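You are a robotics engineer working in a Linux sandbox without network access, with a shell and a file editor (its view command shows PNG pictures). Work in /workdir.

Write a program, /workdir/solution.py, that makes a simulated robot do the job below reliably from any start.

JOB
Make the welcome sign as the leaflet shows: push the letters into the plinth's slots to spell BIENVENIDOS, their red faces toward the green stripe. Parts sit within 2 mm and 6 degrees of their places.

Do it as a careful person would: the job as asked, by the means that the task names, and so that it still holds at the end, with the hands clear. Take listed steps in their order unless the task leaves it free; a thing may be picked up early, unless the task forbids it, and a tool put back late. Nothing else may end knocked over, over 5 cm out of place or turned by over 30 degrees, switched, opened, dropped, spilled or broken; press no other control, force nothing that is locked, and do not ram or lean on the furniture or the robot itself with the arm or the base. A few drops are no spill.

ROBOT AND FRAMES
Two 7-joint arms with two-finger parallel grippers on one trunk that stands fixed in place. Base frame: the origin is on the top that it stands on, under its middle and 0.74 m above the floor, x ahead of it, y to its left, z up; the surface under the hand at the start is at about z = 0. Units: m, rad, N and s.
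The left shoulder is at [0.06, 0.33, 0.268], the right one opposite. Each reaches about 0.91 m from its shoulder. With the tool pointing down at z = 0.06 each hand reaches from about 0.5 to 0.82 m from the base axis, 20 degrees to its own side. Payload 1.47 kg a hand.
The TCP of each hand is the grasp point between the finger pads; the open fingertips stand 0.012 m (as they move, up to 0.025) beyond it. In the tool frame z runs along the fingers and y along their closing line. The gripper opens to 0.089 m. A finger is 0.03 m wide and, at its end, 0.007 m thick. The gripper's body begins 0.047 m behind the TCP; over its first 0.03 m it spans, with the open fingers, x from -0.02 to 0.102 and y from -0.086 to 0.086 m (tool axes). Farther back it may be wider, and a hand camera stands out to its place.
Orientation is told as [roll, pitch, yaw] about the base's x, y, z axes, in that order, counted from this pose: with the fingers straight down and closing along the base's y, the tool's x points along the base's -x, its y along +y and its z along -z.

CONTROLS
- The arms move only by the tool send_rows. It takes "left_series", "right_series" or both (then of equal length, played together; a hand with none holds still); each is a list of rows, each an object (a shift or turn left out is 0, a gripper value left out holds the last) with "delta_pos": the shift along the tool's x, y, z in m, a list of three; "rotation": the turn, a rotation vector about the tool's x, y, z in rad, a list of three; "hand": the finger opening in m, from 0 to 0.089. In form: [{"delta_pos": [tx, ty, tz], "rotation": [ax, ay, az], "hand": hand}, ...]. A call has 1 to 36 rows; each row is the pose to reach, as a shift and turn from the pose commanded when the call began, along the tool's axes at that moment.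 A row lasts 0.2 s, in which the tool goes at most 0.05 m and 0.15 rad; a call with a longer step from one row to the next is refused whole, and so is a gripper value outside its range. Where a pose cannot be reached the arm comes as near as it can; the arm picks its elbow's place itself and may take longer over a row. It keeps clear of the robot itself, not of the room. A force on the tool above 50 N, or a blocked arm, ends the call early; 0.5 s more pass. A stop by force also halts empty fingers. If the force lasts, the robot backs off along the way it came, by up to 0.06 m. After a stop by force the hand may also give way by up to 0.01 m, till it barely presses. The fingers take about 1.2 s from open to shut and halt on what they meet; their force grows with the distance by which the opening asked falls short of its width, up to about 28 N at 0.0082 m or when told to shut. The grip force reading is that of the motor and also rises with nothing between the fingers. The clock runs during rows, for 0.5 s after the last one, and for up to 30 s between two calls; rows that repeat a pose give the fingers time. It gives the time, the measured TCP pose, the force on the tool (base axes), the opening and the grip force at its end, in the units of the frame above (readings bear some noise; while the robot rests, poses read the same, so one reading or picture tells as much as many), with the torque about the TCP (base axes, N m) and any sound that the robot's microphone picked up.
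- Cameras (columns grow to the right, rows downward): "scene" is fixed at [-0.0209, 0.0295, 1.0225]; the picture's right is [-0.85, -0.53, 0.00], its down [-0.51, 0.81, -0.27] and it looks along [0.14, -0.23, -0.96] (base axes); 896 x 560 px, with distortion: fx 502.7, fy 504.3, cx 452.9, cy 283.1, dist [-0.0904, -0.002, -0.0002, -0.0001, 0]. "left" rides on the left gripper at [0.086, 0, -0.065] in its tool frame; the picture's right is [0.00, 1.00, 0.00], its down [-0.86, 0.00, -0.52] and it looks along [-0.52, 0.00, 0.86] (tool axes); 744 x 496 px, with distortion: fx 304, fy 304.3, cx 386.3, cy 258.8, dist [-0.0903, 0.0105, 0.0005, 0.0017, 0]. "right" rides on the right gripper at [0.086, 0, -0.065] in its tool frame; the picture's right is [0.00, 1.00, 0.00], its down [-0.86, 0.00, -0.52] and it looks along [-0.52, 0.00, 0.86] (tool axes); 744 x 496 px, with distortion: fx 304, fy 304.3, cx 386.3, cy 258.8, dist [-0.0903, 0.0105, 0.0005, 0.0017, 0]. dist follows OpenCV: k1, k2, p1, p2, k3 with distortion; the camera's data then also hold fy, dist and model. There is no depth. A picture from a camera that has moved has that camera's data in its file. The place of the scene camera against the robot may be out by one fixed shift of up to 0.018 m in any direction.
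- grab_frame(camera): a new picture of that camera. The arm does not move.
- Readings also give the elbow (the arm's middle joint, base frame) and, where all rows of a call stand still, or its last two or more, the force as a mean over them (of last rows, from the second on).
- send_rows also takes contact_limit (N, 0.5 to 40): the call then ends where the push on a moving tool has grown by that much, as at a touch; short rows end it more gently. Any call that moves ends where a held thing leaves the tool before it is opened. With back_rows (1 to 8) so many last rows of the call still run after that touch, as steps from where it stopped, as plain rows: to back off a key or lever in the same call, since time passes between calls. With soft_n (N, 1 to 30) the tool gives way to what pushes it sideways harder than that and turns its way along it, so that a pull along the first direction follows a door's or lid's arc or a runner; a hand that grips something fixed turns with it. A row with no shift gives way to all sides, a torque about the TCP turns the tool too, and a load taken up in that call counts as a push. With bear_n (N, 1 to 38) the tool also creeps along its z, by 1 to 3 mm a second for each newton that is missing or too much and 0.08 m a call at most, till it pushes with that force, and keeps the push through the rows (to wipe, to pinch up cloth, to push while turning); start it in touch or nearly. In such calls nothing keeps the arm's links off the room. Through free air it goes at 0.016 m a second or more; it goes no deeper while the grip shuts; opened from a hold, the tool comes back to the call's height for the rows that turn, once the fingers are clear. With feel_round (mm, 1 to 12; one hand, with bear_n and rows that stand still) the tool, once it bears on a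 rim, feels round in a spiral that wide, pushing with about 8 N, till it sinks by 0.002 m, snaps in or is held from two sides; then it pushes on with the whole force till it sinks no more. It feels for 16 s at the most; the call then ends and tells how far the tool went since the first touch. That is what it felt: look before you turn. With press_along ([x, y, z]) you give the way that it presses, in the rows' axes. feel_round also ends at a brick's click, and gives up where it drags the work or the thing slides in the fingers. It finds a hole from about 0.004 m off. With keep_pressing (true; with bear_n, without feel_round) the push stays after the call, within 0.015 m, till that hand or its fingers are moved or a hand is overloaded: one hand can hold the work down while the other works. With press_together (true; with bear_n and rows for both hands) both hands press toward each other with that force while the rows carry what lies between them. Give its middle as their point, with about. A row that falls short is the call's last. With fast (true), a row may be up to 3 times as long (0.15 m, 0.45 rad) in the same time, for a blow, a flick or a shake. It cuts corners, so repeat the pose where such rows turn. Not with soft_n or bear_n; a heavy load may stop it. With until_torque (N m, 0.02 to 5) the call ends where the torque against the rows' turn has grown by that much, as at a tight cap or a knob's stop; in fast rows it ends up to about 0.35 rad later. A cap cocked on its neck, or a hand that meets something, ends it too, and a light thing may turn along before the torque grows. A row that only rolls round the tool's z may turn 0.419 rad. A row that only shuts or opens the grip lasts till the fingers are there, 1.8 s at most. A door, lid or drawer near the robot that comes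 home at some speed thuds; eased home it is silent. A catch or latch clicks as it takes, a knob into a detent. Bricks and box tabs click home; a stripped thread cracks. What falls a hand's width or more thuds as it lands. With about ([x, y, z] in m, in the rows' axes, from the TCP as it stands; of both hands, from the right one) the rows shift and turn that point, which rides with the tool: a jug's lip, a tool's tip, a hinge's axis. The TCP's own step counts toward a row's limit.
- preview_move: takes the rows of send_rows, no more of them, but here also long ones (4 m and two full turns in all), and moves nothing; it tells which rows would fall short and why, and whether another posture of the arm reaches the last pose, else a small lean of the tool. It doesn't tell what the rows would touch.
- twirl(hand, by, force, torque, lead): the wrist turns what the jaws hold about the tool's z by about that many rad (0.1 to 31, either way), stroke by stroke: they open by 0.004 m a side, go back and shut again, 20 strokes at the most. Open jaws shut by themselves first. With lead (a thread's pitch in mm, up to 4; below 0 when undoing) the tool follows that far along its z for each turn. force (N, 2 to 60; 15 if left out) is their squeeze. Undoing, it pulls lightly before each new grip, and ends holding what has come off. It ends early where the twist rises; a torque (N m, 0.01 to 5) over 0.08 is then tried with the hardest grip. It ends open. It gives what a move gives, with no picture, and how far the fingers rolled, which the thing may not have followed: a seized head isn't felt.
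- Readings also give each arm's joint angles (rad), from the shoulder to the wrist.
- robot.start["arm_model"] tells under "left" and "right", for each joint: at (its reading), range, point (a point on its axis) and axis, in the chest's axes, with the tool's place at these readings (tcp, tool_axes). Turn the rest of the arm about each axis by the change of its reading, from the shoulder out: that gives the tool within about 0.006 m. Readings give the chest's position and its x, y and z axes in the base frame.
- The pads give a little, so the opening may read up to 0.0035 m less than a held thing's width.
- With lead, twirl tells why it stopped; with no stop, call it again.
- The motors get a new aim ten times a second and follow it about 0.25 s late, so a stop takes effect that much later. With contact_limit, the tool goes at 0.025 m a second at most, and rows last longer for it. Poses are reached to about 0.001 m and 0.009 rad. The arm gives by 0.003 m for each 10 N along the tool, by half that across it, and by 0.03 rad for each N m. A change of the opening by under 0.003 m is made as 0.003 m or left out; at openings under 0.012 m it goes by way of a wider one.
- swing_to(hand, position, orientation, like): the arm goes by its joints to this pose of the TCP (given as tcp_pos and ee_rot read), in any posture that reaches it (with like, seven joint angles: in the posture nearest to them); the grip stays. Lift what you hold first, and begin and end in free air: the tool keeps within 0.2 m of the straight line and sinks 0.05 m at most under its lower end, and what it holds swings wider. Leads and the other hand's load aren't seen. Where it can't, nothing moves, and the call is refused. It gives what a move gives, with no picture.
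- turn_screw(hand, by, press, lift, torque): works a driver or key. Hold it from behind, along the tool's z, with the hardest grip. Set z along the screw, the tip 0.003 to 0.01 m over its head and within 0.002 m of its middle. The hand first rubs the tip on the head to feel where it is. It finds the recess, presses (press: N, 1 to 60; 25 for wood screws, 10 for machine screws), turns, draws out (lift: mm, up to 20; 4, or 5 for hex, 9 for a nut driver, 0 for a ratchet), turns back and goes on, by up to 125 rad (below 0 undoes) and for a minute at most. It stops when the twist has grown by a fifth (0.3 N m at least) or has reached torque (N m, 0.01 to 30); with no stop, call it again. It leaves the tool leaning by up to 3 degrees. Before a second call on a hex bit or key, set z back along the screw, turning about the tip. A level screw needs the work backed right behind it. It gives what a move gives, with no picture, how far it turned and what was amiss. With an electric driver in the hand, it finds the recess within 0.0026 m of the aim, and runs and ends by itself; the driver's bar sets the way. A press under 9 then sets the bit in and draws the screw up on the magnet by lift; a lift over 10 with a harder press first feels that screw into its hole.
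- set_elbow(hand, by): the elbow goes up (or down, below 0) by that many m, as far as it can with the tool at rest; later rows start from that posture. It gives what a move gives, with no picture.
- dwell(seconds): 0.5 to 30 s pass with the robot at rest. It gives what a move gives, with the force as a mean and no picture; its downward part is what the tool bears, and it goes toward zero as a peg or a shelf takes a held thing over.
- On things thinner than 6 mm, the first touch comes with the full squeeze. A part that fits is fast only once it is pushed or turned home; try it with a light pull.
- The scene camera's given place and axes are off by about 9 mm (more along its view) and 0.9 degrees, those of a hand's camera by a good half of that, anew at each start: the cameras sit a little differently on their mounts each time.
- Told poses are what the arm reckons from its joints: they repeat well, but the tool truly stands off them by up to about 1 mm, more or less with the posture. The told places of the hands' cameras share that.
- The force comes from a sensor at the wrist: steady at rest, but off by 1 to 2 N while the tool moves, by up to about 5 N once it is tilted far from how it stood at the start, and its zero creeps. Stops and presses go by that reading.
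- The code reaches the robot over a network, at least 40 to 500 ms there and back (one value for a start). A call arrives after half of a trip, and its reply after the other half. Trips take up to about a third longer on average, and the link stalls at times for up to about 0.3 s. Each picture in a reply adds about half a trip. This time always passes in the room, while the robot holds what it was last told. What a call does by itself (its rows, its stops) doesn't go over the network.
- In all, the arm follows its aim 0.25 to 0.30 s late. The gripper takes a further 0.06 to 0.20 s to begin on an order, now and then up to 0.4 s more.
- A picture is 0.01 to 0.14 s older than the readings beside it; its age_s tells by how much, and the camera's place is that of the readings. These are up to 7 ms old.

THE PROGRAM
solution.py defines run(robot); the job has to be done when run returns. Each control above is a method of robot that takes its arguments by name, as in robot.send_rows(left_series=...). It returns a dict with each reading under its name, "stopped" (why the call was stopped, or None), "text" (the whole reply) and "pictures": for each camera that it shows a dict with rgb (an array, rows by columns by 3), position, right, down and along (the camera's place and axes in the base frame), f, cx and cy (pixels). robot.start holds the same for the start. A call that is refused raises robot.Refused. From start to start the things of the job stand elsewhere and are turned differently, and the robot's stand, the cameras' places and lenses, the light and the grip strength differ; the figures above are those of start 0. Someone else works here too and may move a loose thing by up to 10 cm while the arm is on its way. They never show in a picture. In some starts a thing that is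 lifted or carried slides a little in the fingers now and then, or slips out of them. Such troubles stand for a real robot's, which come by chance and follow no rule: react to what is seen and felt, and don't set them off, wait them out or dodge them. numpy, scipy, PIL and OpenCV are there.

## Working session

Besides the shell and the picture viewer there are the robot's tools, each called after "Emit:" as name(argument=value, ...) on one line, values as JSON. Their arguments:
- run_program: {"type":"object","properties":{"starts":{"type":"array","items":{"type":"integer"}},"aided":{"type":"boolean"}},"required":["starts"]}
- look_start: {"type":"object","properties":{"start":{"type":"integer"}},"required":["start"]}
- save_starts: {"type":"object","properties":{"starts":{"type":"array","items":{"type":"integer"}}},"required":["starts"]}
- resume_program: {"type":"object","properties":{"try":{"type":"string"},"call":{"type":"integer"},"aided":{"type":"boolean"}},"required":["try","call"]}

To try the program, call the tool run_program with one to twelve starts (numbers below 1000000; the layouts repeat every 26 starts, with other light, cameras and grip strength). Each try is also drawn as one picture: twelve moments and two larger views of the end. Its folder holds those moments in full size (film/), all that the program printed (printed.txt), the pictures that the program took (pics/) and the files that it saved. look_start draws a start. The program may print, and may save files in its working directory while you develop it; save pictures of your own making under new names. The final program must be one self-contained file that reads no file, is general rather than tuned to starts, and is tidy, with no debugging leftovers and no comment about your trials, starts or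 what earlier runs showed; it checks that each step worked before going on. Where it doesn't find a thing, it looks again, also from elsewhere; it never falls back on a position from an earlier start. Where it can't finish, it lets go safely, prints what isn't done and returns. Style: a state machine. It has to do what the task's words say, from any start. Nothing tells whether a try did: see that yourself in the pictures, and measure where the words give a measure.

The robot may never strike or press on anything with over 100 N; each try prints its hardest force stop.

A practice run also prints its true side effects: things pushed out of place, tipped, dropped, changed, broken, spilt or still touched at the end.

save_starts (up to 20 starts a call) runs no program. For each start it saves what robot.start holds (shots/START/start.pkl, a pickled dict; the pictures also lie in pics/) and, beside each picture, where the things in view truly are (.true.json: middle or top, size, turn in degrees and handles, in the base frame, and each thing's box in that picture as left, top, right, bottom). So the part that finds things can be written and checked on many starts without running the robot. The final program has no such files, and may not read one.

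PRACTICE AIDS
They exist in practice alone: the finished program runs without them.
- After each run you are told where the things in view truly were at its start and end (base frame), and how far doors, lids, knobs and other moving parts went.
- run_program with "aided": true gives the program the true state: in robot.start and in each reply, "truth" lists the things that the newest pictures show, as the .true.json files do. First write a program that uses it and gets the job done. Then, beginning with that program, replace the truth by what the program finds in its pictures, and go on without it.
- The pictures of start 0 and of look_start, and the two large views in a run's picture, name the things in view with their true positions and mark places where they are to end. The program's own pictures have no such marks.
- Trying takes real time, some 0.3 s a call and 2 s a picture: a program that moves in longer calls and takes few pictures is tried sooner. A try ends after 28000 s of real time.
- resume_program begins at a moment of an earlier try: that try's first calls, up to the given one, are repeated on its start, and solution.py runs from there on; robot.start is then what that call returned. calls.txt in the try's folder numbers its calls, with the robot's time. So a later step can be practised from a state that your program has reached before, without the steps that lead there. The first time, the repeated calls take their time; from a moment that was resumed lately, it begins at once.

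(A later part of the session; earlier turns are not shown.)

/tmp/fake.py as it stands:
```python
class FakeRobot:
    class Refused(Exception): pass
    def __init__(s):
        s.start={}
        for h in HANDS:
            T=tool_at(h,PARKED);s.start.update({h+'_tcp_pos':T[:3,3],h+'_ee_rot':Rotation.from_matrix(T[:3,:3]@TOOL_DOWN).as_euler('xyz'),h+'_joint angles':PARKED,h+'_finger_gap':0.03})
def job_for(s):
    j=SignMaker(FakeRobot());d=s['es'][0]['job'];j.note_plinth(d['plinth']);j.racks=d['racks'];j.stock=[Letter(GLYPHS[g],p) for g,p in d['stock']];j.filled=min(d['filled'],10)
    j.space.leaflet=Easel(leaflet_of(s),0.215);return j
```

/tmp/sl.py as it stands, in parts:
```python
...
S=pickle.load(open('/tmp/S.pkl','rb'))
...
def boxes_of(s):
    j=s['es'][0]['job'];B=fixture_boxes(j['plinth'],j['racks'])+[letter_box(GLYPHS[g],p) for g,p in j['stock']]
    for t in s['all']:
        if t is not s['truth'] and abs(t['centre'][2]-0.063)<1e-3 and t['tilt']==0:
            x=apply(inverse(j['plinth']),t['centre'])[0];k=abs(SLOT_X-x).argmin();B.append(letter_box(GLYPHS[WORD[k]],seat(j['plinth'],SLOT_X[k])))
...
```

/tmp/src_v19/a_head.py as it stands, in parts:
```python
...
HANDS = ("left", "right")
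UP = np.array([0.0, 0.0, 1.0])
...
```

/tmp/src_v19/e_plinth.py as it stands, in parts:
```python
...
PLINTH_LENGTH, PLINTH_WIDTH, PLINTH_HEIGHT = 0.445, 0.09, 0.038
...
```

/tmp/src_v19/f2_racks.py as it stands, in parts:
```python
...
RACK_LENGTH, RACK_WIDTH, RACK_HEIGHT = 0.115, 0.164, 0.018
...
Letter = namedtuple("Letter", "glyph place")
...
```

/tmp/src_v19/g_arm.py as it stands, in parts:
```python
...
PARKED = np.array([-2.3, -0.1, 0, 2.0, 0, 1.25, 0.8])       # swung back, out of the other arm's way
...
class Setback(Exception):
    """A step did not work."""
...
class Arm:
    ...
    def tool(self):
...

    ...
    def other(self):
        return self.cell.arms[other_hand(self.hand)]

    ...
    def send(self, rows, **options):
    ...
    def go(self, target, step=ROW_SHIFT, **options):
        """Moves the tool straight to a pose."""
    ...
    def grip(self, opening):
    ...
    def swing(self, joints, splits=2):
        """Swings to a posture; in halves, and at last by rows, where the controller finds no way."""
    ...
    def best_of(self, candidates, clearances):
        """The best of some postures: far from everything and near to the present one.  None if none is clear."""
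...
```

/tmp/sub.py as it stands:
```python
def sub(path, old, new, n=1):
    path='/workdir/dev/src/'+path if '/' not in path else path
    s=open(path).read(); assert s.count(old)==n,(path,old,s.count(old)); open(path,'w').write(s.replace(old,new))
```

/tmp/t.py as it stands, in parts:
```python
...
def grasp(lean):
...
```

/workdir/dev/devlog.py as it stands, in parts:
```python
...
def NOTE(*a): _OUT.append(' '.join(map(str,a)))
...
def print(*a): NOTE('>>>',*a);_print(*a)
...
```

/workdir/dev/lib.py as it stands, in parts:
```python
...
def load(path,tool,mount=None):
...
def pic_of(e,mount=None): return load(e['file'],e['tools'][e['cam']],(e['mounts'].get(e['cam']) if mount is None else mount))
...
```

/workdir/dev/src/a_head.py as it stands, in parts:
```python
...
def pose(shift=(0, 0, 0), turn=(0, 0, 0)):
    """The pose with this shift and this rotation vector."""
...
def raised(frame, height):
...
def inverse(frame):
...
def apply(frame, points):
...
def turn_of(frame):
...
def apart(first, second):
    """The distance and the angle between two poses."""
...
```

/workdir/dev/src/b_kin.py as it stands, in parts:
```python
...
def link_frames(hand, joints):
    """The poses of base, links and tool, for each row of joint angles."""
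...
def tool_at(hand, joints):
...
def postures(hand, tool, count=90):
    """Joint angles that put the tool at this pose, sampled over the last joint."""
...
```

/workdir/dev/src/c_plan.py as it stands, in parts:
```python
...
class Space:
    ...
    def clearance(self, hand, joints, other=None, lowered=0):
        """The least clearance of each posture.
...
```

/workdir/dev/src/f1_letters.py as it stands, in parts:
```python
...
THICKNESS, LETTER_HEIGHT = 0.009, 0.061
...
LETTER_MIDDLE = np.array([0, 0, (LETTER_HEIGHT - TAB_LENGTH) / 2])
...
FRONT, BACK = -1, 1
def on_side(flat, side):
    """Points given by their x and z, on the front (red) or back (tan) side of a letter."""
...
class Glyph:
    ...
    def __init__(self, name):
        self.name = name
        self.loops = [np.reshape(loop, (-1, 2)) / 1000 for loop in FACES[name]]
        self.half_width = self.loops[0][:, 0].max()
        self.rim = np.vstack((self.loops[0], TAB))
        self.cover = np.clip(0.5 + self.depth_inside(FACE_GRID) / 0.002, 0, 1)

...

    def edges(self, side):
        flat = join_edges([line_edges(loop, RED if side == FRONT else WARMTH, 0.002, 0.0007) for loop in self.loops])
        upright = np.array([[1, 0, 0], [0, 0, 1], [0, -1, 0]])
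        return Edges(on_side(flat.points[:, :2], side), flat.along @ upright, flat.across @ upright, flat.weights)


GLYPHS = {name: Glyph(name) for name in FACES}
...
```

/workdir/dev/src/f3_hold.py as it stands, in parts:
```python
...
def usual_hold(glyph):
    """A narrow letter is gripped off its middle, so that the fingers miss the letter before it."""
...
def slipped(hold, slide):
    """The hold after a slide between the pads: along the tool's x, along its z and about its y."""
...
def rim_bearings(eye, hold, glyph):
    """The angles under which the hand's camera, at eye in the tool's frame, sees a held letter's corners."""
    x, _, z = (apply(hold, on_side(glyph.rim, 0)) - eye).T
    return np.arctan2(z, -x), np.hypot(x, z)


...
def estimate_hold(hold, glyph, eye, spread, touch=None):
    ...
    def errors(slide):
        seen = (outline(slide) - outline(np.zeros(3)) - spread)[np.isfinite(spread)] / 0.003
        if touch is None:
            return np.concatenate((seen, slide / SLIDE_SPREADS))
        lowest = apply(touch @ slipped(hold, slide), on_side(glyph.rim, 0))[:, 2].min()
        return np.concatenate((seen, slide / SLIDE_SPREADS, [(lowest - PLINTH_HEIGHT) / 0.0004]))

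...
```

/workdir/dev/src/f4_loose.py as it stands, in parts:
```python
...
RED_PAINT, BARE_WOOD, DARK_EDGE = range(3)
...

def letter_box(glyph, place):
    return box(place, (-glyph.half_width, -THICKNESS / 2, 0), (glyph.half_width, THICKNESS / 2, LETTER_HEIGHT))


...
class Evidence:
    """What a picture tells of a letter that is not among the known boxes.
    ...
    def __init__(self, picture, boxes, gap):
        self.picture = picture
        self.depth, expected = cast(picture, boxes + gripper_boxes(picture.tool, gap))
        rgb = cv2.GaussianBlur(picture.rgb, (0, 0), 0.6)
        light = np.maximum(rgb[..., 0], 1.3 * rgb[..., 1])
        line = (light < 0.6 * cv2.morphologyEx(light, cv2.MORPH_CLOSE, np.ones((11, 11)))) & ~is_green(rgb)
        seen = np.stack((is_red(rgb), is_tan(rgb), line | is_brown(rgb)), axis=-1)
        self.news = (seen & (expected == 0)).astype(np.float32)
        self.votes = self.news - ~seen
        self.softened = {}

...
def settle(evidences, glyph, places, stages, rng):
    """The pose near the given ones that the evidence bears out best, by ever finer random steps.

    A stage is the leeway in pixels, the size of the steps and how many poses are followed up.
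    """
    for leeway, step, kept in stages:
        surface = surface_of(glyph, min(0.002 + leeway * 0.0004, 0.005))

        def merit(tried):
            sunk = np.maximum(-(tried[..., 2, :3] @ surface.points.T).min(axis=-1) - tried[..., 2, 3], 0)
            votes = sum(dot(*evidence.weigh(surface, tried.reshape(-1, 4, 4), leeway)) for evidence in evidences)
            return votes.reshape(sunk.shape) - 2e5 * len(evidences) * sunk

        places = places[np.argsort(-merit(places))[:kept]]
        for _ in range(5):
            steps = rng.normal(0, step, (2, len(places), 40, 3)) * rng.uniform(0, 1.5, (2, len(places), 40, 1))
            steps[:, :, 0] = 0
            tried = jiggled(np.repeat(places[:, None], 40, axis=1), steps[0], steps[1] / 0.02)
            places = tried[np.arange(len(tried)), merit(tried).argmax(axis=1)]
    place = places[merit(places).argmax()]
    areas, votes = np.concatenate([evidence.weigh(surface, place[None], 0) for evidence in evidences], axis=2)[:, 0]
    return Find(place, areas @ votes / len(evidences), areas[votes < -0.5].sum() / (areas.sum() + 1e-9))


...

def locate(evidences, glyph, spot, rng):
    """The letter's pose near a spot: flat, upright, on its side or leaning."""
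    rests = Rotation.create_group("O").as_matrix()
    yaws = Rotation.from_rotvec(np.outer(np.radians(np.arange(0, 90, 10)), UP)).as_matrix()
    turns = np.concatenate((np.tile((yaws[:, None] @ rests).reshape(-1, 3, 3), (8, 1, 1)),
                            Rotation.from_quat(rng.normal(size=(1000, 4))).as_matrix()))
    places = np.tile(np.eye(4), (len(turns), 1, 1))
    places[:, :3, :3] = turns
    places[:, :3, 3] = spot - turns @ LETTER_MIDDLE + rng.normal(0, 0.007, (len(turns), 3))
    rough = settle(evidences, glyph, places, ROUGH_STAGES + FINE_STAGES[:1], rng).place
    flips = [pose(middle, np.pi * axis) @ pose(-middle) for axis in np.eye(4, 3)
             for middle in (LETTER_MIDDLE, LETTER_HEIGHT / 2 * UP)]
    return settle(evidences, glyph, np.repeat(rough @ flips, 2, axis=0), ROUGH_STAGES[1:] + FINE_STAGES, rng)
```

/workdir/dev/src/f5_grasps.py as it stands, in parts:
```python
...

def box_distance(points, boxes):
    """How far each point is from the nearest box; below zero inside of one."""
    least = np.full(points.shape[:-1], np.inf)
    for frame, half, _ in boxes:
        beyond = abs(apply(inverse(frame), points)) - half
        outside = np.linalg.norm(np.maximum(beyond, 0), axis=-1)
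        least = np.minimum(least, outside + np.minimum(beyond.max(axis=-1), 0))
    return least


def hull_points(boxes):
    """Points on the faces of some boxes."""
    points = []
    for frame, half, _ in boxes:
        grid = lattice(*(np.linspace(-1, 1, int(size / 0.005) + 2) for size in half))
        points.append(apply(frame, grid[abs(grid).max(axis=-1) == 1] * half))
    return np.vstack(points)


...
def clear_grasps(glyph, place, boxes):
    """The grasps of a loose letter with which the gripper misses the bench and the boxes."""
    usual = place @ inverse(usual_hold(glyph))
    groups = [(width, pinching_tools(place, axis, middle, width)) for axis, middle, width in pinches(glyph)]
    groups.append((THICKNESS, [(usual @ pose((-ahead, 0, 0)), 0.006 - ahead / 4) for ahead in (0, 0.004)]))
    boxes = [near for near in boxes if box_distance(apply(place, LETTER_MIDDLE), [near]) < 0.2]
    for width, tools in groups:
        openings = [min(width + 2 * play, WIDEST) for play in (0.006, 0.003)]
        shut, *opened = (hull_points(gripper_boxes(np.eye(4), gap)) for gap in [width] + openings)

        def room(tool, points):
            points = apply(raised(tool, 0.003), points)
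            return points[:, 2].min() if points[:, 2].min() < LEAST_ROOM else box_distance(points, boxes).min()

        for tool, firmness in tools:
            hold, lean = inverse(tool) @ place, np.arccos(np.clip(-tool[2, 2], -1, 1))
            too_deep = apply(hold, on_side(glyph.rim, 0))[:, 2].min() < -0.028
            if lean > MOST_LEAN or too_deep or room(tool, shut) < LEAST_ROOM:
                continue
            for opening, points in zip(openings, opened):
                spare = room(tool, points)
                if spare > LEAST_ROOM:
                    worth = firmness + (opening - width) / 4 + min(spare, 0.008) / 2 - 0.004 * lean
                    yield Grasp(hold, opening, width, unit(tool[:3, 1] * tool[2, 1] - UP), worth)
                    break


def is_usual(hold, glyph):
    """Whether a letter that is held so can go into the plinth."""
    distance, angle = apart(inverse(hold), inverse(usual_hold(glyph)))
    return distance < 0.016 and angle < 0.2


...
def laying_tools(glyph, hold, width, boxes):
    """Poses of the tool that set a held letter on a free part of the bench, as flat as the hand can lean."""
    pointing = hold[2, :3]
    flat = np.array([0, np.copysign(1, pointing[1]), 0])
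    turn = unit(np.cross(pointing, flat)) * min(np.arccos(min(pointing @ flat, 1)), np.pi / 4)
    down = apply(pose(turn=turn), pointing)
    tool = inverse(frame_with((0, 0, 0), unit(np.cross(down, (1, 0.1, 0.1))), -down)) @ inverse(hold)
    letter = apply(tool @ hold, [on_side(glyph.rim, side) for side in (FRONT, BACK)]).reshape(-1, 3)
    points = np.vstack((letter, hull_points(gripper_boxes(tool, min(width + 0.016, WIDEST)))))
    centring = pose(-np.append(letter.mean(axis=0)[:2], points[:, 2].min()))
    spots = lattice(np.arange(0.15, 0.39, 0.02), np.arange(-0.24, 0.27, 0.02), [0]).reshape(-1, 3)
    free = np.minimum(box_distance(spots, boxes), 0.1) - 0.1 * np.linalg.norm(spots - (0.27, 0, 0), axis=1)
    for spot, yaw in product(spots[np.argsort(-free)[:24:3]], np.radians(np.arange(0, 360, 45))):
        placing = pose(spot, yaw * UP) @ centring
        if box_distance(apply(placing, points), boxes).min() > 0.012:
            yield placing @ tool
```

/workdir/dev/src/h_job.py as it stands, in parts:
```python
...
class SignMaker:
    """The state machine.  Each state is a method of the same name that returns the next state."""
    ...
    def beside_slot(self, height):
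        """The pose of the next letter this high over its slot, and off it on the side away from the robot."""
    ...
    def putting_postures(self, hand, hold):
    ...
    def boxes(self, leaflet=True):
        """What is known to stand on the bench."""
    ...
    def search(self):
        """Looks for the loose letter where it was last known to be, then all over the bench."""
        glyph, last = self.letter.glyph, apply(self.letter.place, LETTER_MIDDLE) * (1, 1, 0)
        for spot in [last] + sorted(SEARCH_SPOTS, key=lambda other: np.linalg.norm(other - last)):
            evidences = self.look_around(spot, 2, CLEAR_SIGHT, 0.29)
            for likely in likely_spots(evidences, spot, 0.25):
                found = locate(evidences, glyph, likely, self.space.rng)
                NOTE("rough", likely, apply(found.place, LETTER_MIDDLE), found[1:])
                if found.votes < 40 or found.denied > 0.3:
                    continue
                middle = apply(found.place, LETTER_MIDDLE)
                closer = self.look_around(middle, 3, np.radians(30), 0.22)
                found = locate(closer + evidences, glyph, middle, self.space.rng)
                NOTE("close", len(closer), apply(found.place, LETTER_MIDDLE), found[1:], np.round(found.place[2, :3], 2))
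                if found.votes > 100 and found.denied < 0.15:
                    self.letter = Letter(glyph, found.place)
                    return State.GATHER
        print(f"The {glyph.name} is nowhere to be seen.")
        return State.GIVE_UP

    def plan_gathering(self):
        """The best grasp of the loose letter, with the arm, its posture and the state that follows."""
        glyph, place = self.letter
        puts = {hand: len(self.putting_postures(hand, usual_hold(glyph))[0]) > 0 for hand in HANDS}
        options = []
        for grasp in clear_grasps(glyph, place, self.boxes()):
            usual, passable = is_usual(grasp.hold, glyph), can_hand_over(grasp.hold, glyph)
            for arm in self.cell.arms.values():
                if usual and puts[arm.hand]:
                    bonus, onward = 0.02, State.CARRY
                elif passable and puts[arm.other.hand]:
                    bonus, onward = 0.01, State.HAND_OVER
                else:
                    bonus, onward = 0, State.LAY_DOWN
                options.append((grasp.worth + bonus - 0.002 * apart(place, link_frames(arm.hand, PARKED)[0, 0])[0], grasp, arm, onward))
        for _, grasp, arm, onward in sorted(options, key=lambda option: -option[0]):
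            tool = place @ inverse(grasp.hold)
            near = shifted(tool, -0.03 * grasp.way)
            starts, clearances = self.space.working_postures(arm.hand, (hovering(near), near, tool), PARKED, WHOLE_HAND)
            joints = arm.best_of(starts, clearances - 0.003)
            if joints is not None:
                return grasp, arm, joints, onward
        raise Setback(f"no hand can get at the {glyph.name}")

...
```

```bash
cd /workdir/dev; python3 - <<'E'
exec(open('/tmp/sub.py').read())
sub('h_job.py','''                options.append((grasp.worth + bonus - 0.002 * apart(place, link_frames(arm.hand, PARKED)[0, 0])[0], grasp, arm, onward))''','''                options.append((grasp.worth + bonus + 0.001 * (arm is self.arm), grasp, arm, onward))''')
E
python3 /tmp/t43.py
```

```text
0 B right LAY_DOWN w 35/47 lean 15 tip [ 0. -3.  3.] cam z -104 [array([0.39, 0.11, 0.03])] 1.3+0.3s
1 I right CARRY w 9/21 lean 1 tip [ 4. -0. 26.] cam z 116  2.2+0.0s
2 E right LAY_DOWN w 73/85 lean 4 tip [-7. -1. 24.] cam z 24 [array([0.36, 0.1 , 0.02])] 2.7+0.3s
3 N right CARRY w 9/21 lean 1 tip [ 0.  0. 26.] cam z 116  2.4+0.0s
4 N left CARRY w 9/21 lean 1 tip [-0.  0. 26.] cam z 116  1.8+0.0s
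5 I left LAY_DOWN w 73/85 lean 0 tip [ 6. -4. 24.] cam z 24 [array([0.36, 0.12, 0.02])] 0.4+0.3s
6 O left HAND_OVER w 34/46 lean 15 tip [-0.  0. -8.] cam z -67 [0.25 0.   0.22] 0.7+0.0s
7 S left HAND_OVER w 33/39 lean 0 tip [-0. -2. -3.] cam z -89 [0.25 0.   0.22] 0.8+0.0s
8 B right LAY_DOWN w 34/46 lean 0 tip [ 0.  3. 52.] cam z -34 [array([0.37, 0.11, 0.03])] 0.6+0.3s
9 I left LAY_DOWN w 14/26 lean 16 tip [ 0.  2. 41.] cam z -19 [array([0.37, 0.18, 0.03])] 0.6+0.3s
10 E left CARRY w 9/21 lean 1 tip [ 6.  0. 16.] cam z 106  2.0+0.0s
11 N left LAY_DOWN w 73/85 lean 1 tip [ 7.  1. 25.] cam z 25 [array([0.38, 0.13, 0.04])] 2.0+0.3s
12 E left LAY_DOWN w 73/85 lean 15 tip [-10.  11.  25.] cam z 25 [array([0.37, 0.15, 0.04])] 1.4+0.3s
13 I right CARRY w 9/21 lean 1 tip [ 5.  0. 26.] cam z 116  2.4+0.0s
14 D left CARRY w 9/21 lean 1 tip [ 0. -0. 26.] cam z 116  2.1+0.0s
15 S left HAND_OVER w 33/45 lean 1 tip [-0. -3.  3.] cam z -83 [0.25 0.   0.22] 0.7+0.0s
16 I right HAND_OVER w 22/34 lean 15 tip [-0.  0.  9.] cam z -98 [ 0.25 -0.    0.22] 0.9+0.0s
17 N no hand can get at the N [ 0.185 -0.518  0.021] 0
18 V left LAY_DOWN w 39/51 lean 1 tip [ 0.  2. 41.] cam z 130 [array([0.37, 0.19, 0.03])] 1.1+0.3s
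19 E left LAY_DOWN w 9/21 lean 1 tip [-2.  0. 44.] cam z 168 [array([0.37, 0.25, 0.05])] 1.0+0.3s
20 I no hand can get at the I [ 0.115 -0.024  0.005] 14
21 D right LAY_DOWN w 73/85 lean 0 tip [ 6.  3. 25.] cam z 25 [array([0.37, 0.21, 0.02])] 0.4+0.3s
22 O left CARRY w 9/21 lean 0 tip [ 0. -0. 26.] cam z 116  2.2+0.0s
23 I left HAND_OVER w 22/34 lean 15 tip [-0. -0.  9.] cam z 69 [0.25 0.   0.22] 0.6+0.0s
24 E left CARRY w 9/15 lean 2 tip [ 0.  0. 39.] cam z 130  1.9+0.0s
25 N left CARRY w 9/21 lean 1 tip [-0. -0. 26.] cam z 116  2.1+0.0s
26 N right LAY_DOWN w 9/21 lean 16 tip [-6.  0.  5.] cam z -27 [array([0.38, 0.07, 0.03])] 1.9+0.3s
27 I left HAND_OVER w 22/28 lean 15 tip [ 0. -0.  9.] cam z 69 [0.25 0.   0.22] 0.7+0.0s
28 O left HAND_OVER w 34/46 lean 0 tip [-0. -3.  3.] cam z -83 [0.25 0.   0.22] 0.5+0.0s
29 S no hand can get at the S [ 0.492 -0.092  0.015] 0
```

```bash
cd /workdir/dev; python3 - <<'E'
exec(open('/tmp/sub.py').read())
s=open('/workdir/dev/src/f5_grasps.py').read()
a=s.index('def box_distance');b=s.index('def hull_points')
bd=s[a:b];open('/workdir/dev/src/f5_grasps.py','w').write(s[:a]+s[b:])
sub('f4_loose.py','def letter_box(',bd+'def letter_box(')
sub('f4_loose.py','''        self.picture = picture
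        self.depth''','''        self.picture = picture
        self.supports = [support for support in boxes if support.colours == [DARK_EDGE]]
        self.depth''')
sub('f4_loose.py','''            sunk = np.maximum(-(tried[..., 2, :3] @ surface.points.T).min(axis=-1) - tried[..., 2, 3], 0)
''','''            points = corners @ np.swapaxes(tried[..., :3, :3], -1, -2) + tried[..., None, :3, 3]
            above = np.where(corners[:, 2] < 0, np.inf, box_distance(points, evidences[0].supports))
            sunk = np.maximum(-np.minimum(above, points[..., 2]).min(axis=-1), 0)
''')
sub('f4_loose.py','''    for leeway, step, kept in stages:
''','''    corners = glyph.corners
    for leeway, step, kept in stages:
''')
sub('f1_letters.py','''        self.cover =''','''        self.corners = np.vstack([on_side(self.rim, side) for side in (FRONT, BACK)])
        self.cover =''')
s=open('/workdir/dev/src/f1_letters.py').read()
a=s.index('\n    def edges(self');b=s.index('\n\nGLYPHS')
open('/workdir/dev/src/f1_letters.py','w').write(s[:a]+s[b:])
sub('f5_grasps.py','''    letter = apply(tool @ hold, [on_side(glyph.rim, side) for side in (FRONT, BACK)]).reshape(-1, 3)''','''    letter = apply(tool @ hold, glyph.corners)''')
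sub('f5_grasps.py','apply(hold, on_side(glyph.rim, 0))','apply(hold, glyph.corners)')
sub('f3_hold.py','apply(touch @ slipped(hold, slide), on_side(glyph.rim, 0))','apply(touch @ slipped(hold, slide), on_side(glyph.rim, 0))')
sub('f5_grasps.py','0.006 - ahead / 4) for','0.008 - ahead / 4) for')
sub('f5_grasps.py','boxes), 0.1) - 0.1 *','boxes), 0.085) - 0.1 *')
sub('f5_grasps.py','''    distance, angle = apart(inverse(hold), inverse(usual_hold(glyph)))
    return distance < 0.016 and angle < 0.2''','''    off = usual_hold(glyph) @ inverse(hold)
    return abs(off[0, 3]) < 0.0055 and abs(off[2, 3]) < 0.016 and np.linalg.norm(turn_of(off)) < 0.25''')
E
cat > /tmp/t44.py <<'E'
exec(open('/tmp/sl.py').read());exec(open('/tmp/fake.py').read())
R=pickle.load(open('/tmp/R.pkl','rb'));rng=np.random.default_rng(0)
for k in (0,17,18,3,26):
    s=S[k];g=GLYPHS[s['name']];ev=[Evidence(pic_of(e),boxes_of(s),0.03) for e in s['es']];t0=time.process_time()
    f=locate(ev,g,np.array(s['truth']['centre']),rng);R[k]=f.place;print(k,((apply(f.place,LETTER_MIDDLE)-s['truth']['centre'])*1000).round(1),f.place[2,:3],f[1:],time.process_time()-t0)
pickle.dump(R,open('/tmp/R.pkl','wb'))
for k in (17,20):
    s=S[k];j=job_for(s);g=GLYPHS[s['name']]
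    for gr in list(clear_grasps(g,R[k],j.boxes()))[:30]:
        T=R[k]@inverse(gr.hold);o=[]
        for h in HANDS:
            q=postures(h,T);o.append(round(j.space.clearance(h,q,PARKED,4).max()*1000) if len(q) else None)
        print(k,'w',gr.width,'z',T[:3,2].round(2),'x',T[:3,0].round(2),T[:3,3].round(3),o)
E
python3 /tmp/t44.py
```

```text
0 [ 1.1 -0.5  0.4] [-0.0724  0.9972  0.0188] (np.float64(331.6081851768203), np.float64(0.01461290851366973)) 3.204771403
17 [-0.6  1.3 -0. ] [-0.0482  0.9988  0.0042] (np.float64(2291.2424739833837), np.float64(0.018890966497567448)) 3.3436011689999994
18 [-0.1 -0.3 -0.6] [-0.0349 -0.9991  0.0245] (np.float64(2081.670289811684), np.float64(0.04130539356480175)) 2.812673157999999
3 [-0.7 -0.2  2.8] [-0.017  -0.0077  0.9998] (np.float64(882.7834606547971), np.float64(0.10884221612474025)) 3.2525018279999998
26 [0.1 0.4 2.6] [0.836  0.2822 0.4706] (np.float64(1616.160054749238), np.float64(0.14530835646620732)) 3.3219221050000005
17 w 0.037200000000000004 z [-0.03 -0.03 -1.  ] x [-0.69  0.72  0.  ] [ 0.179 -0.509  0.045] [None, 42]
17 w 0.037200000000000004 z [-0.03 -0.03 -1.  ] x [-0.69  0.72  0.  ] [ 0.175 -0.506  0.045] [None, 38]
17 w 0.037200000000000004 z [-0.21  0.16 -0.96] x [-0.66  0.71  0.26] [ 0.168 -0.498  0.048] [None, 48]
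17 w 0.037200000000000004 z [-0.03 -0.03 -1.  ] x [ 0.69 -0.72 -0.  ] [ 0.175 -0.506  0.045] [None, 56]
17 w 0.037200000000000004 z [-0.03 -0.03 -1.  ] x [ 0.69 -0.72 -0.  ] [ 0.179 -0.509  0.045] [None, 58]
17 w 0.073 z [ 0. -0. -1.] x [ 0.72  0.69 -0.  ] [ 0.177 -0.525  0.039] [None, 63]
17 w 0.073 z [ 0. -0. -1.] x [ 0.72  0.69 -0.  ] [ 0.177 -0.525  0.037] [None, 63]
17 w 0.073 z [ 0. -0. -1.] x [ 0.72  0.69 -0.  ] [ 0.181 -0.522  0.039] [None, 62]
17 w 0.073 z [ 0. -0. -1.] x [ 0.72  0.69 -0.  ] [ 0.181 -0.522  0.037] [None, 62]
17 w 0.073 z [ 0. -0. -1.] x [ 0.72  0.69 -0.  ] [ 0.185 -0.518  0.039] [None, 62]
17 w 0.073 z [ 0. -0. -1.] x [ 0.72  0.69 -0.  ] [ 0.185 -0.518  0.037] [None, 62]
17 w 0.073 z [ 0. -0. -1.] x [-0.72 -0.69  0.  ] [ 0.185 -0.518  0.039] [None, 62]
17 w 0.073 z [ 0. -0. -1.] x [-0.72 -0.69  0.  ] [ 0.185 -0.518  0.037] [None, 62]
17 w 0.073 z [ 0. -0. -1.] x [-0.72 -0.69  0.  ] [ 0.181 -0.522  0.039] [None, 62]
17 w 0.073 z [ 0. -0. -1.] x [-0.72 -0.69  0.  ] [ 0.181 -0.522  0.037] [None, 62]
17 w 0.073 z [ 0. -0. -1.] x [-0.72 -0.69  0.  ] [ 0.177 -0.525  0.039] [None, 62]
17 w 0.073 z [ 0. -0. -1.] x [-0.72 -0.69  0.  ] [ 0.177 -0.525  0.037] [None, 62]
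20 w 0.013800000000000002 z [ 0.21 -0.17 -0.96] x [-0.88  0.41 -0.26] [ 0.095 -0.012  0.031] [-61, -61]
20 w 0.013800000000000002 z [-0.03 -0.06 -1.  ] x [-0.9   0.44  0.  ] [ 0.101 -0.016  0.028] [-47, -47]
20 w 0.013800000000000002 z [-0.03 -0.06 -1.  ] x [-0.9   0.44  0.  ] [ 0.096 -0.013  0.028] [-45, -45]
20 w 0.013800000000000002 z [-0.03 -0.06 -1.  ] x [-0.9   0.44  0.  ] [ 0.091 -0.011  0.028] [-46, -46]
20 w 0.013800000000000002 z [-0.03 -0.06 -1.  ] x [-0.9   0.44  0.  ] [ 0.086 -0.008  0.028] [-51, -51]
20 w 0.013800000000000002 z [-0.03 -0.06 -1.  ] x [-0.9   0.44  0.  ] [ 0.081 -0.006  0.028] [-56, -56]
20 w 0.013800000000000002 z [-0.26  0.06 -0.96] x [-0.86  0.44  0.26] [ 0.087 -0.009  0.031] [-38, -38]
20 w 0.013800000000000002 z [-0.26  0.06 -0.96] x [ 0.86 -0.44 -0.26] [ 0.087 -0.009  0.031] [-30, -30]
20 w 0.013800000000000002 z [-0.03 -0.06 -1.  ] x [ 0.9  -0.44 -0.  ] [ 0.081 -0.006  0.028] [-56, -56]
20 w 0.013800000000000002 z [-0.03 -0.06 -1.  ] x [ 0.9  -0.44 -0.  ] [ 0.086 -0.008  0.028] [-51, -51]
20 w 0.013800000000000002 z [-0.03 -0.06 -1.  ] x [ 0.9  -0.44 -0.  ] [ 0.091 -0.011  0.028] [-46, -46]
20 w 0.013800000000000002 z [-0.03 -0.06 -1.  ] x [ 0.9  -0.44 -0.  ] [ 0.096 -0.013  0.028] [-40, -40]
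20 w 0.013800000000000002 z [-0.03 -0.06 -1.  ] x [ 0.9  -0.44 -0.  ] [ 0.101 -0.016  0.028] [-35, -35]
20 w 0.013800000000000002 z [ 0.21 -0.17 -0.96] x [ 0.88 -0.41  0.26] [ 0.095 -0.012  0.031] [-61, -61]
```

```bash
cd /workdir/dev; python3 - <<'E'
exec(open('/tmp/sub.py').read())
sub('f4_loose.py','''def locate(''','''def levelled(place):
    """A letter that seems to lie nearly flat on the bench, a rack or the plinth lies quite flat."""
    middle, normal = apply(place, LETTER_MIDDLE), place[:3, 1] * np.sign(place[2, 1])
    for level in np.array((0, RACK_HEIGHT, PLINTH_HEIGHT)) + THICKNESS / 2:
        if normal[2] > np.cos(0.1) and abs(middle[2] - level) < 0.002:
            return pose((*middle[:2], level), np.cross(normal, UP)) @ pose(-middle) @ place
    return place


def locate(''')
sub('h_job.py','self.letter = Letter(glyph, found.place)','self.letter = Letter(glyph, levelled(found.place))')
sub('h_job.py','found.denied < 0.15:','found.denied < 0.2:')
E
cat > exp8.py <<'E'
_rng=np.random.default_rng(int(_tm.time()*1000))
def _drop(job):
    arm=job.arm
    goal=arm.best_of(*job.putting_postures(arm.hand,job.hold))
    route=[arm.joints]+job.space.route(arm.hand,arm.joints,goal,arm.other.joints)
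    u=_rng.random()
    if u<0.1 and arm.tool[2,2]<-0.99 and arm.tool[2,3]<0.2:
        arm.go(raised(arm.aim,-_rng.uniform(0.0,0.06)))
        arm.send([{"hand":0.016}]);return
    if u>0.75:
        for via in route[1:]: arm.swing(via)
        arm.go(job.beside_slot(_rng.uniform(0.02,0.09))@inverse(job.hold));arm.send([{"hand":0.016}]);return
    L=np.array([np.linalg.norm(tool_at(arm.hand,a)[:3,3]-tool_at(arm.hand,b)[:3,3])+0.02 for a,b in zip(route,route[1:])])
    k=_rng.choice(len(L),p=L/L.sum());s=_rng.uniform(0,0.9)
    for via in route[1:k+1]: arm.swing(via)
    q=route[k]+s*(route[k+1]-route[k])
    arm.swing(q)
    q2=q+(route[k+1]-q)*min(1,0.09/(L[k]*(1-s)))
    move=inverse(arm.aim)@tool_at(arm.hand,q2);n=max(3,int(np.ceil(np.linalg.norm(turn_of(move))/0.14)))
    arm.send([{"delta_pos":(move[:3,3]*i/n).tolist(),"rotation":(turn_of(move)*i/n).tolist(),**({"hand":0.016} if i==2 else {})} for i in range(1,n+1)])
    arm.aim=arm.tool
_carry=SignMaker.carry;_dropped=set();_P=0.45
def _c(job):
    if job.filled in _dropped: return _carry(job)
    _dropped.add(job.filled)
    if _rng.random()>_P: return _carry(job)
    _drop(job);job.arm.grip(0.0);job.setbacks-=1
    raise Setback('INJECTED '+job.letter.glyph.name)
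SignMaker.carry=_c
E
cat >> devlog.py <<'E'
def _truth_near(p):
    T=[t for t in TRUTH.get('now',[]) if 'letter' in t['name']]
    if not T: return None
    t=min(T,key=lambda t:np.linalg.norm(np.array(t['centre'])-p));return t['name'][11:],((p-np.array(t['centre']))*1000).round(1).tolist(),t['tilt']
_pg=SignMaker.plan_gathering
def _pg2(job):
    P=job.letter.place;NOTE('   vs truth',_truth_near(apply(P,LETTER_MIDDLE)),'tilt %.0f'%np.degrees(np.arccos(np.clip(P[2,2],-1,1))));return _pg(job)
SignMaker.plan_gathering=_pg2
E
./build.sh dev/devlog.py dev/exp8.py
```

```text
(no output)
```

Emit:
run_program(starts=[5,15], aided=true)

```text
start 5: the program ran to its end; ended at 895 s after 532 calls; force stops 0; side effects: sg is still touched; picture: runs/020_start5/film.png
truly, at the start (base frame, m): sign plinth middle [0.217, -0.172, 0.019], turned -80.0 degrees; red letter b middle [0.175, -0.52, 0.043], turned -90.0 degrees; red letter i middle [0.175, 0.21, 0.043], turned -90.0 degrees; red letter e middle [0.235, 0.15, 0.043], turned -90.0 degrees; red letter n middle [0.115, -0.46, 0.043], turned -90.0 degrees; red letter v middle [0.115, 0.21, 0.043], turned -90.0 degrees; red letter e middle [0.235, -0.52, 0.043], turned -90.0 degrees; red letter n middle [0.175, 0.15, 0.043], turned -90.0 degrees; red letter i middle [0.175, -0.46, 0.043], turned -90.0 degrees; red letter d middle [0.115, -0.52, 0.043], turned -90.0 degrees; red letter o middle [0.235, 0.21, 0.043], turned -90.0 degrees; red letter s middle [0.115, 0.15, 0.043], turned -90.0 degrees; leaflet middle [0.512, -0.183, 0.133], turned -87.0 degrees
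truly, at the end (base frame, m): sign plinth middle [0.221, -0.17, 0.019], turned -81.0 degrees; red letter b middle [0.16, -0.015, 0.043], turned -172.0 degrees; red letter i middle [0.198, -0.019, 0.063], turned -81.0 degrees; red letter e middle [0.25, 0.013, 0.23], turned 0.0 degrees; red letter v middle [0.115, 0.21, 0.043], turned -90.0 degrees; red letter n middle [0.175, 0.15, 0.043], turned -90.0 degrees; red letter o middle [0.235, 0.21, 0.043], turned -90.0 degrees; red letter s middle [0.115, 0.15, 0.043], turned -90.0 degrees; leaflet middle [0.512, -0.183, 0.133], turned -87.0 degrees; handle bar middle [0.075, 0.62, 0.018], turned -90.0 degrees
ALIGN: the right hand was stopped short
ALIGN: the right hand was stopped short
ALIGN: the right hand was stopped short
ALIGN: the right hand was stopped short
ALIGN: the right hand was stopped short
ALIGN: the right hand was stopped short
ALIGN: the right hand was stopped short
ALIGN: the right hand was stopped short
ALIGN: the right hand was stopped short
ALIGN: the right hand was stopped short
ALIGN: the right hand was stopped short
ALIGN: the right hand was stopped short
ALIGN: the right hand was stopped short
ALIGN: the right hand was stopped short
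ALIGN: the right hand was stopped short
ALIGN: the right hand was stopped short
ALIGN: the right hand was stopped short
INSERT: the I does not go home
INSERT: the I does not go home
CARRY: INJECTED E
GATHER: the right hand was stopped short
HAND_OVER: the E sits badly in the fingers
HAND_OVER: the E sits badly in the fingers
HAND_OVER: the E sits badly in the fingers
HAND_OVER: the E sits badly in the fingers
HAND_OVER: the E sits badly in the fingers
HAND_OVER: the E sits badly in the fingers
Not done: ENVENIDOS
filled 2 calls 532 clock 895.0

start 15: the program ran to its end; ended at 505 s after 281 calls; force stops 0; side effects: none; picture: runs/020_start15/film.png
truly, at the start (base frame, m): sign plinth middle [0.206, -0.207, 0.019], turned 89.0 degrees; red letter b middle [0.175, -0.52, 0.043], turned -90.0 degrees; red letter i middle [0.175, 0.21, 0.043], turned -90.0 degrees; red letter e middle [0.235, 0.15, 0.043], turned -90.0 degrees; red letter n middle [0.115, -0.46, 0.043], turned -90.0 degrees; red letter v middle [0.115, 0.21, 0.043], turned -90.0 degrees; red letter e middle [0.235, -0.52, 0.043], turned -90.0 degrees; red letter n middle [0.175, 0.15, 0.043], turned -90.0 degrees; red letter i middle [0.175, -0.46, 0.043], turned -90.0 degrees; red letter d middle [0.115, -0.52, 0.043], turned -90.0 degrees; red letter o middle [0.235, 0.21, 0.043], turned -90.0 degrees; red letter s middle [0.115, 0.15, 0.043], turned -90.0 degrees; leaflet middle [0.409, -0.225, 0.133], turned -98.0 degrees
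truly, at the end (base frame, m): sign plinth middle [0.206, -0.207, 0.019], turned 89.0 degrees; red letter b middle [0.203, -0.394, 0.063], turned 89.0 degrees; red letter i middle [0.175, 0.21, 0.043], turned -90.0 degrees; red letter e middle [0.235, 0.15, 0.043], turned -90.0 degrees; red letter n middle [0.204, -0.289, 0.063], turned 89.0 degrees; red letter v middle [0.354, 0.172, 0.005], turned -52.0 degrees; red letter e middle [0.204, -0.329, 0.063], turned 89.0 degrees; red letter n middle [0.175, 0.15, 0.043], turned -90.0 degrees; red letter i middle [0.203, -0.361, 0.063], turned 89.0 degrees; red letter d middle [0.115, -0.52, 0.043], turned -90.0 degrees; red letter o middle [0.235, 0.21, 0.043], turned -90.0 degrees; red letter s middle [0.115, 0.15, 0.043], turned -90.0 degrees; handle bar middle [0.075, 0.62, 0.018], turned -90.0 degrees; leaflet middle [0.409, -0.225, 0.133], turned -98.0 degrees
CARRY: INJECTED V
LAY_DOWN: the right hand does not come up
RECOVER: the right hand does not come up
RECOVER: the right hand does not come up
RECOVER: the right hand does not come up
RECOVER: the right hand does not come up
RECOVER: the right hand does not come up
RECOVER: the right hand does not come up
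RECOVER: the right hand does not come up
RECOVER: the right hand does not come up
RECOVER: the right hand does not come up
RECOVER: the right hand does not come up
RECOVER: the right hand does not come up
RECOVER: the right hand does not come up
RECOVER: the right hand does not come up
RECOVER: the right hand does not come up
RECOVER: the right hand does not come up
RECOVER: the right hand does not come up
RECOVER: the right hand does not come up
RECOVER: the right hand does not come up
RECOVER: the right hand does not come up
RECOVER: the right hand does not come up
RECOVER: the right hand does not come up
RECOVER: the right hand does not come up
RECOVER: the right hand does not come up
RECOVER: the right hand does not come up
RECOVER: the right hand does not come up
Not done: VENIDOS
filled 4 calls 281 clock 504.9
```

```bash
cd /workdir/runs; grep -n "" 020_start5/notes.txt | sed -n '55,115p' | cut -c1-230; echo ...; grep -n "INJECTED" 020_start5/notes.txt
```

```text
55:   #55 99.6 swing r [85.8 -501.5 192.9] [9.0 0.5 3.9] F[-0.2, 0.1, 0.3] g30.0 q[-1.6,-1.0,0.1,2.8,0.1,1.4,1.5]  
56:   #56 100.7 swing r [126.8 -499.9 249.9] [0.1 -9.7 -0.2] F[-0.6, 0.3, -0.1] g30.0 q[-1.6,-1.2,0.1,2.8,0.3,1.5,1.6]  
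57:   #58 pic right
58:   #59 104.3 swing r [147.3 -490.0 205.6] [-0.1 -19.9 0.1] F[-0.5, 0.6, 0.3] g30.0 q[-1.8,-1.3,0.2,3.0,0.5,1.5,1.4]  
59:   #61 pic right
60:   #62 106.9 swing r [90.6 -490.7 197.6] [0.2 -30.0 0.1] F[-0.5, 0.5, -0.1] g30.0 q[-2.0,-1.1,-0.1,2.9,0.4,1.5,1.1]  
61:   #64 pic right
62:fit_rack 136 117 101 [ 0.0001 -0.0003 -0.001 ]
63:rack [ 0.1757 -0.4901] N 0.92 0.26 I 0.92 0.49 E 0.27 0.06 D 0.97 0.05 B 0.90 0.06 E 0.88 0.24
64:== CHOOSE
65:choose B right [('right', 0.032)]
66:== PICK
67:   #65 110.8 swing r [150.7 -476.2 196.7] [3.8 0.3 62.7] F[-0.1, 0.3, 0.2] g30.0 q[-0.9,-1.1,-0.0,2.9,-0.1,1.4,1.1]  
68:   #66 112.8 swing r [175.9 -520.6 189.8] [-0.2 0.2 90.1] F[-0.8, 0.4, 0.5] g30.0 q[-0.0,-1.3,-0.8,2.8,-0.7,1.6,1.3]  
69:   #68 pic right
70:fit_rack 117 [-0.0003 -0.0004  0.0015]
71:   #69 115.4 send_ r [176.0 -519.7 109.4] [0.0 0.0 90.0] F[-0.2, 0.7, 0.5] g30.0   
72:   #70 117.7 send_ r [175.5 -519.4 69.2] [0.0 0.1 90.0] F[-0.4, 0.4, 0.2] g30.0  cont=8 
73:   #71 119.2 send_ r [175.4 -519.4 69.3] [0.0 0.1 90.0] F[-0.4, 0.4, 0.2] g8.7   
74:   #72 120.8 send_ r [175.9 -519.8 89.9] [0.0 0.1 90.1] F[-0.3, 0.4, -0.3] g8.7   
75:   #73 122.3 send_ r [175.0 -519.6 190.6] [0.0 0.1 90.1] F[-0.4, 0.1, 0.4] g8.7   
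76:== CARRY
77:   #74 124.3 swing r [311.9 -274.6 212.0] [-1.7 -0.1 103.3] F[-0.3, 0.3, 0.2] g8.7 q[0.5,-0.8,-0.2,2.7,-0.2,1.2,1.7]  
78:   #75 126.0 swing r [206.7 16.6 190.1] [0.2 0.1 100.1] F[-0.5, 0.2, 0.3] g8.7 q[0.9,-0.3,0.3,2.4,0.1,1.0,2.5]  
79:== ALIGN
80:   #76 127.1 send_ r [206.7 16.0 179.4] [0.2 0.1 100.1] F[-0.6, 0.2, 0.4] g8.7  cont=8 
81:   #78 pic right ('b', 'in tool', array([-0.1, -0.5, 58.6]), 2)
82:fit_plinth 194 37 [-0.0015 -0.0008 -0.0005]
83:   #79 131.5 send_ r [206.6 17.4 132.5] [0.2 0.1 100.1] F[-0.5, 0.1, -0.2] g9.1  cont=8 the force on the tool changed by as much as was asked
84:>>> ALIGN: the right hand was stopped short
85:== RECOVER
86:   #80 132.6 send_ r [205.7 16.5 190.8] [0.2 0.1 100.1] F[-0.3, 0.1, 0.2] g9.1   
87:== CARRY
88:   #81 133.5 swing r [206.0 16.6 189.9] [0.2 0.1 100.1] F[-0.3, 0.6, -0.1] g9.1 q[0.9,-0.3,0.3,2.4,0.1,1.0,2.5]  
89:== ALIGN
90:   #82 134.6 send_ r [205.8 17.0 179.8] [0.2 0.1 100.1] F[-0.6, 0.4, 0.2] g9.1  cont=8 
91:   #84 pic right ('b', 'in tool', array([ 1.9,  0.1, 58. ]), 1)
92:fit_plinth 193 36 [-0.0001 -0.0001  0.0002]
93:   #85 139.1 send_ r [207.1 17.8 131.8] [0.2 0.1 100.0] F[-0.4, 0.4, 0.1] g9.1  cont=8 the force on the tool changed by as much as was asked
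94:>>> ALIGN: the right hand was stopped short
95:== RECOVER
96:   #86 140.2 send_ r [205.6 16.7 190.9] [0.2 0.1 100.1] F[0.0, 0.4, 0.3] g9.1   
97:== CARRY
98:   #87 141.1 swing r [205.6 16.9 190.5] [0.2 0.1 100.1] F[-0.1, 0.5, 0.2] g9.1 q[0.8,-0.3,0.3,2.4,0.1,1.0,2.5]  
99:== ALIGN
100:   #88 142.2 send_ r [205.8 17.0 179.8] [0.2 0.1 100.1] F[0.1, 0.5, 0.2] g9.1  cont=8 
101:   #90 pic right ('b', 'in tool', array([ 3.6,  1.4, 56.7]), 3)
102:fit_plinth 193 36 [ 0.0001  0.0002 -0.0001]
103:   #91 146.6 send_ r [206.2 17.9 131.4] [0.1 0.1 100.1] F[-0.1, 0.4, 0.2] g9.1  cont=8 the force on the tool changed by as much as was asked
104:>>> ALIGN: the right hand was stopped short
105:== RECOVER
106:   #92 147.7 send_ r [205.2 17.1 190.6] [0.2 0.1 100.1] F[-0.2, 0.8, 0.1] g9.1   
107:== CARRY
108:   #93 148.7 swing r [205.6 17.3 190.5] [0.2 0.1 100.1] F[-0.3, 0.5, 0.5] g9.1 q[0.9,-0.3,0.3,2.4,0.1,1.0,2.5]  
109:== ALIGN
110:   #94 150.0 send_ r [206.0 16.8 179.3] [0.2 0.1 100.1] F[-0.4, 0.6, 0.1] g9.1  cont=8 
111:   #96 pic right ('b', 'in tool', array([ 4.4,  1.7, 56.6]), 5)
112:fit_plinth 193 36 [0.0001 0.     0.    ]
113:   #97 154.3 send_ r [205.9 17.8 131.4] [0.2 0.1 100.1] F[-0.2, 0.2, 0.7] g9.1  cont=8 the force on the tool changed by as much as was asked
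114:>>> ALIGN: the right hand was stopped short
115:== RECOVER
...
385:>>> CARRY: INJECTED E
```

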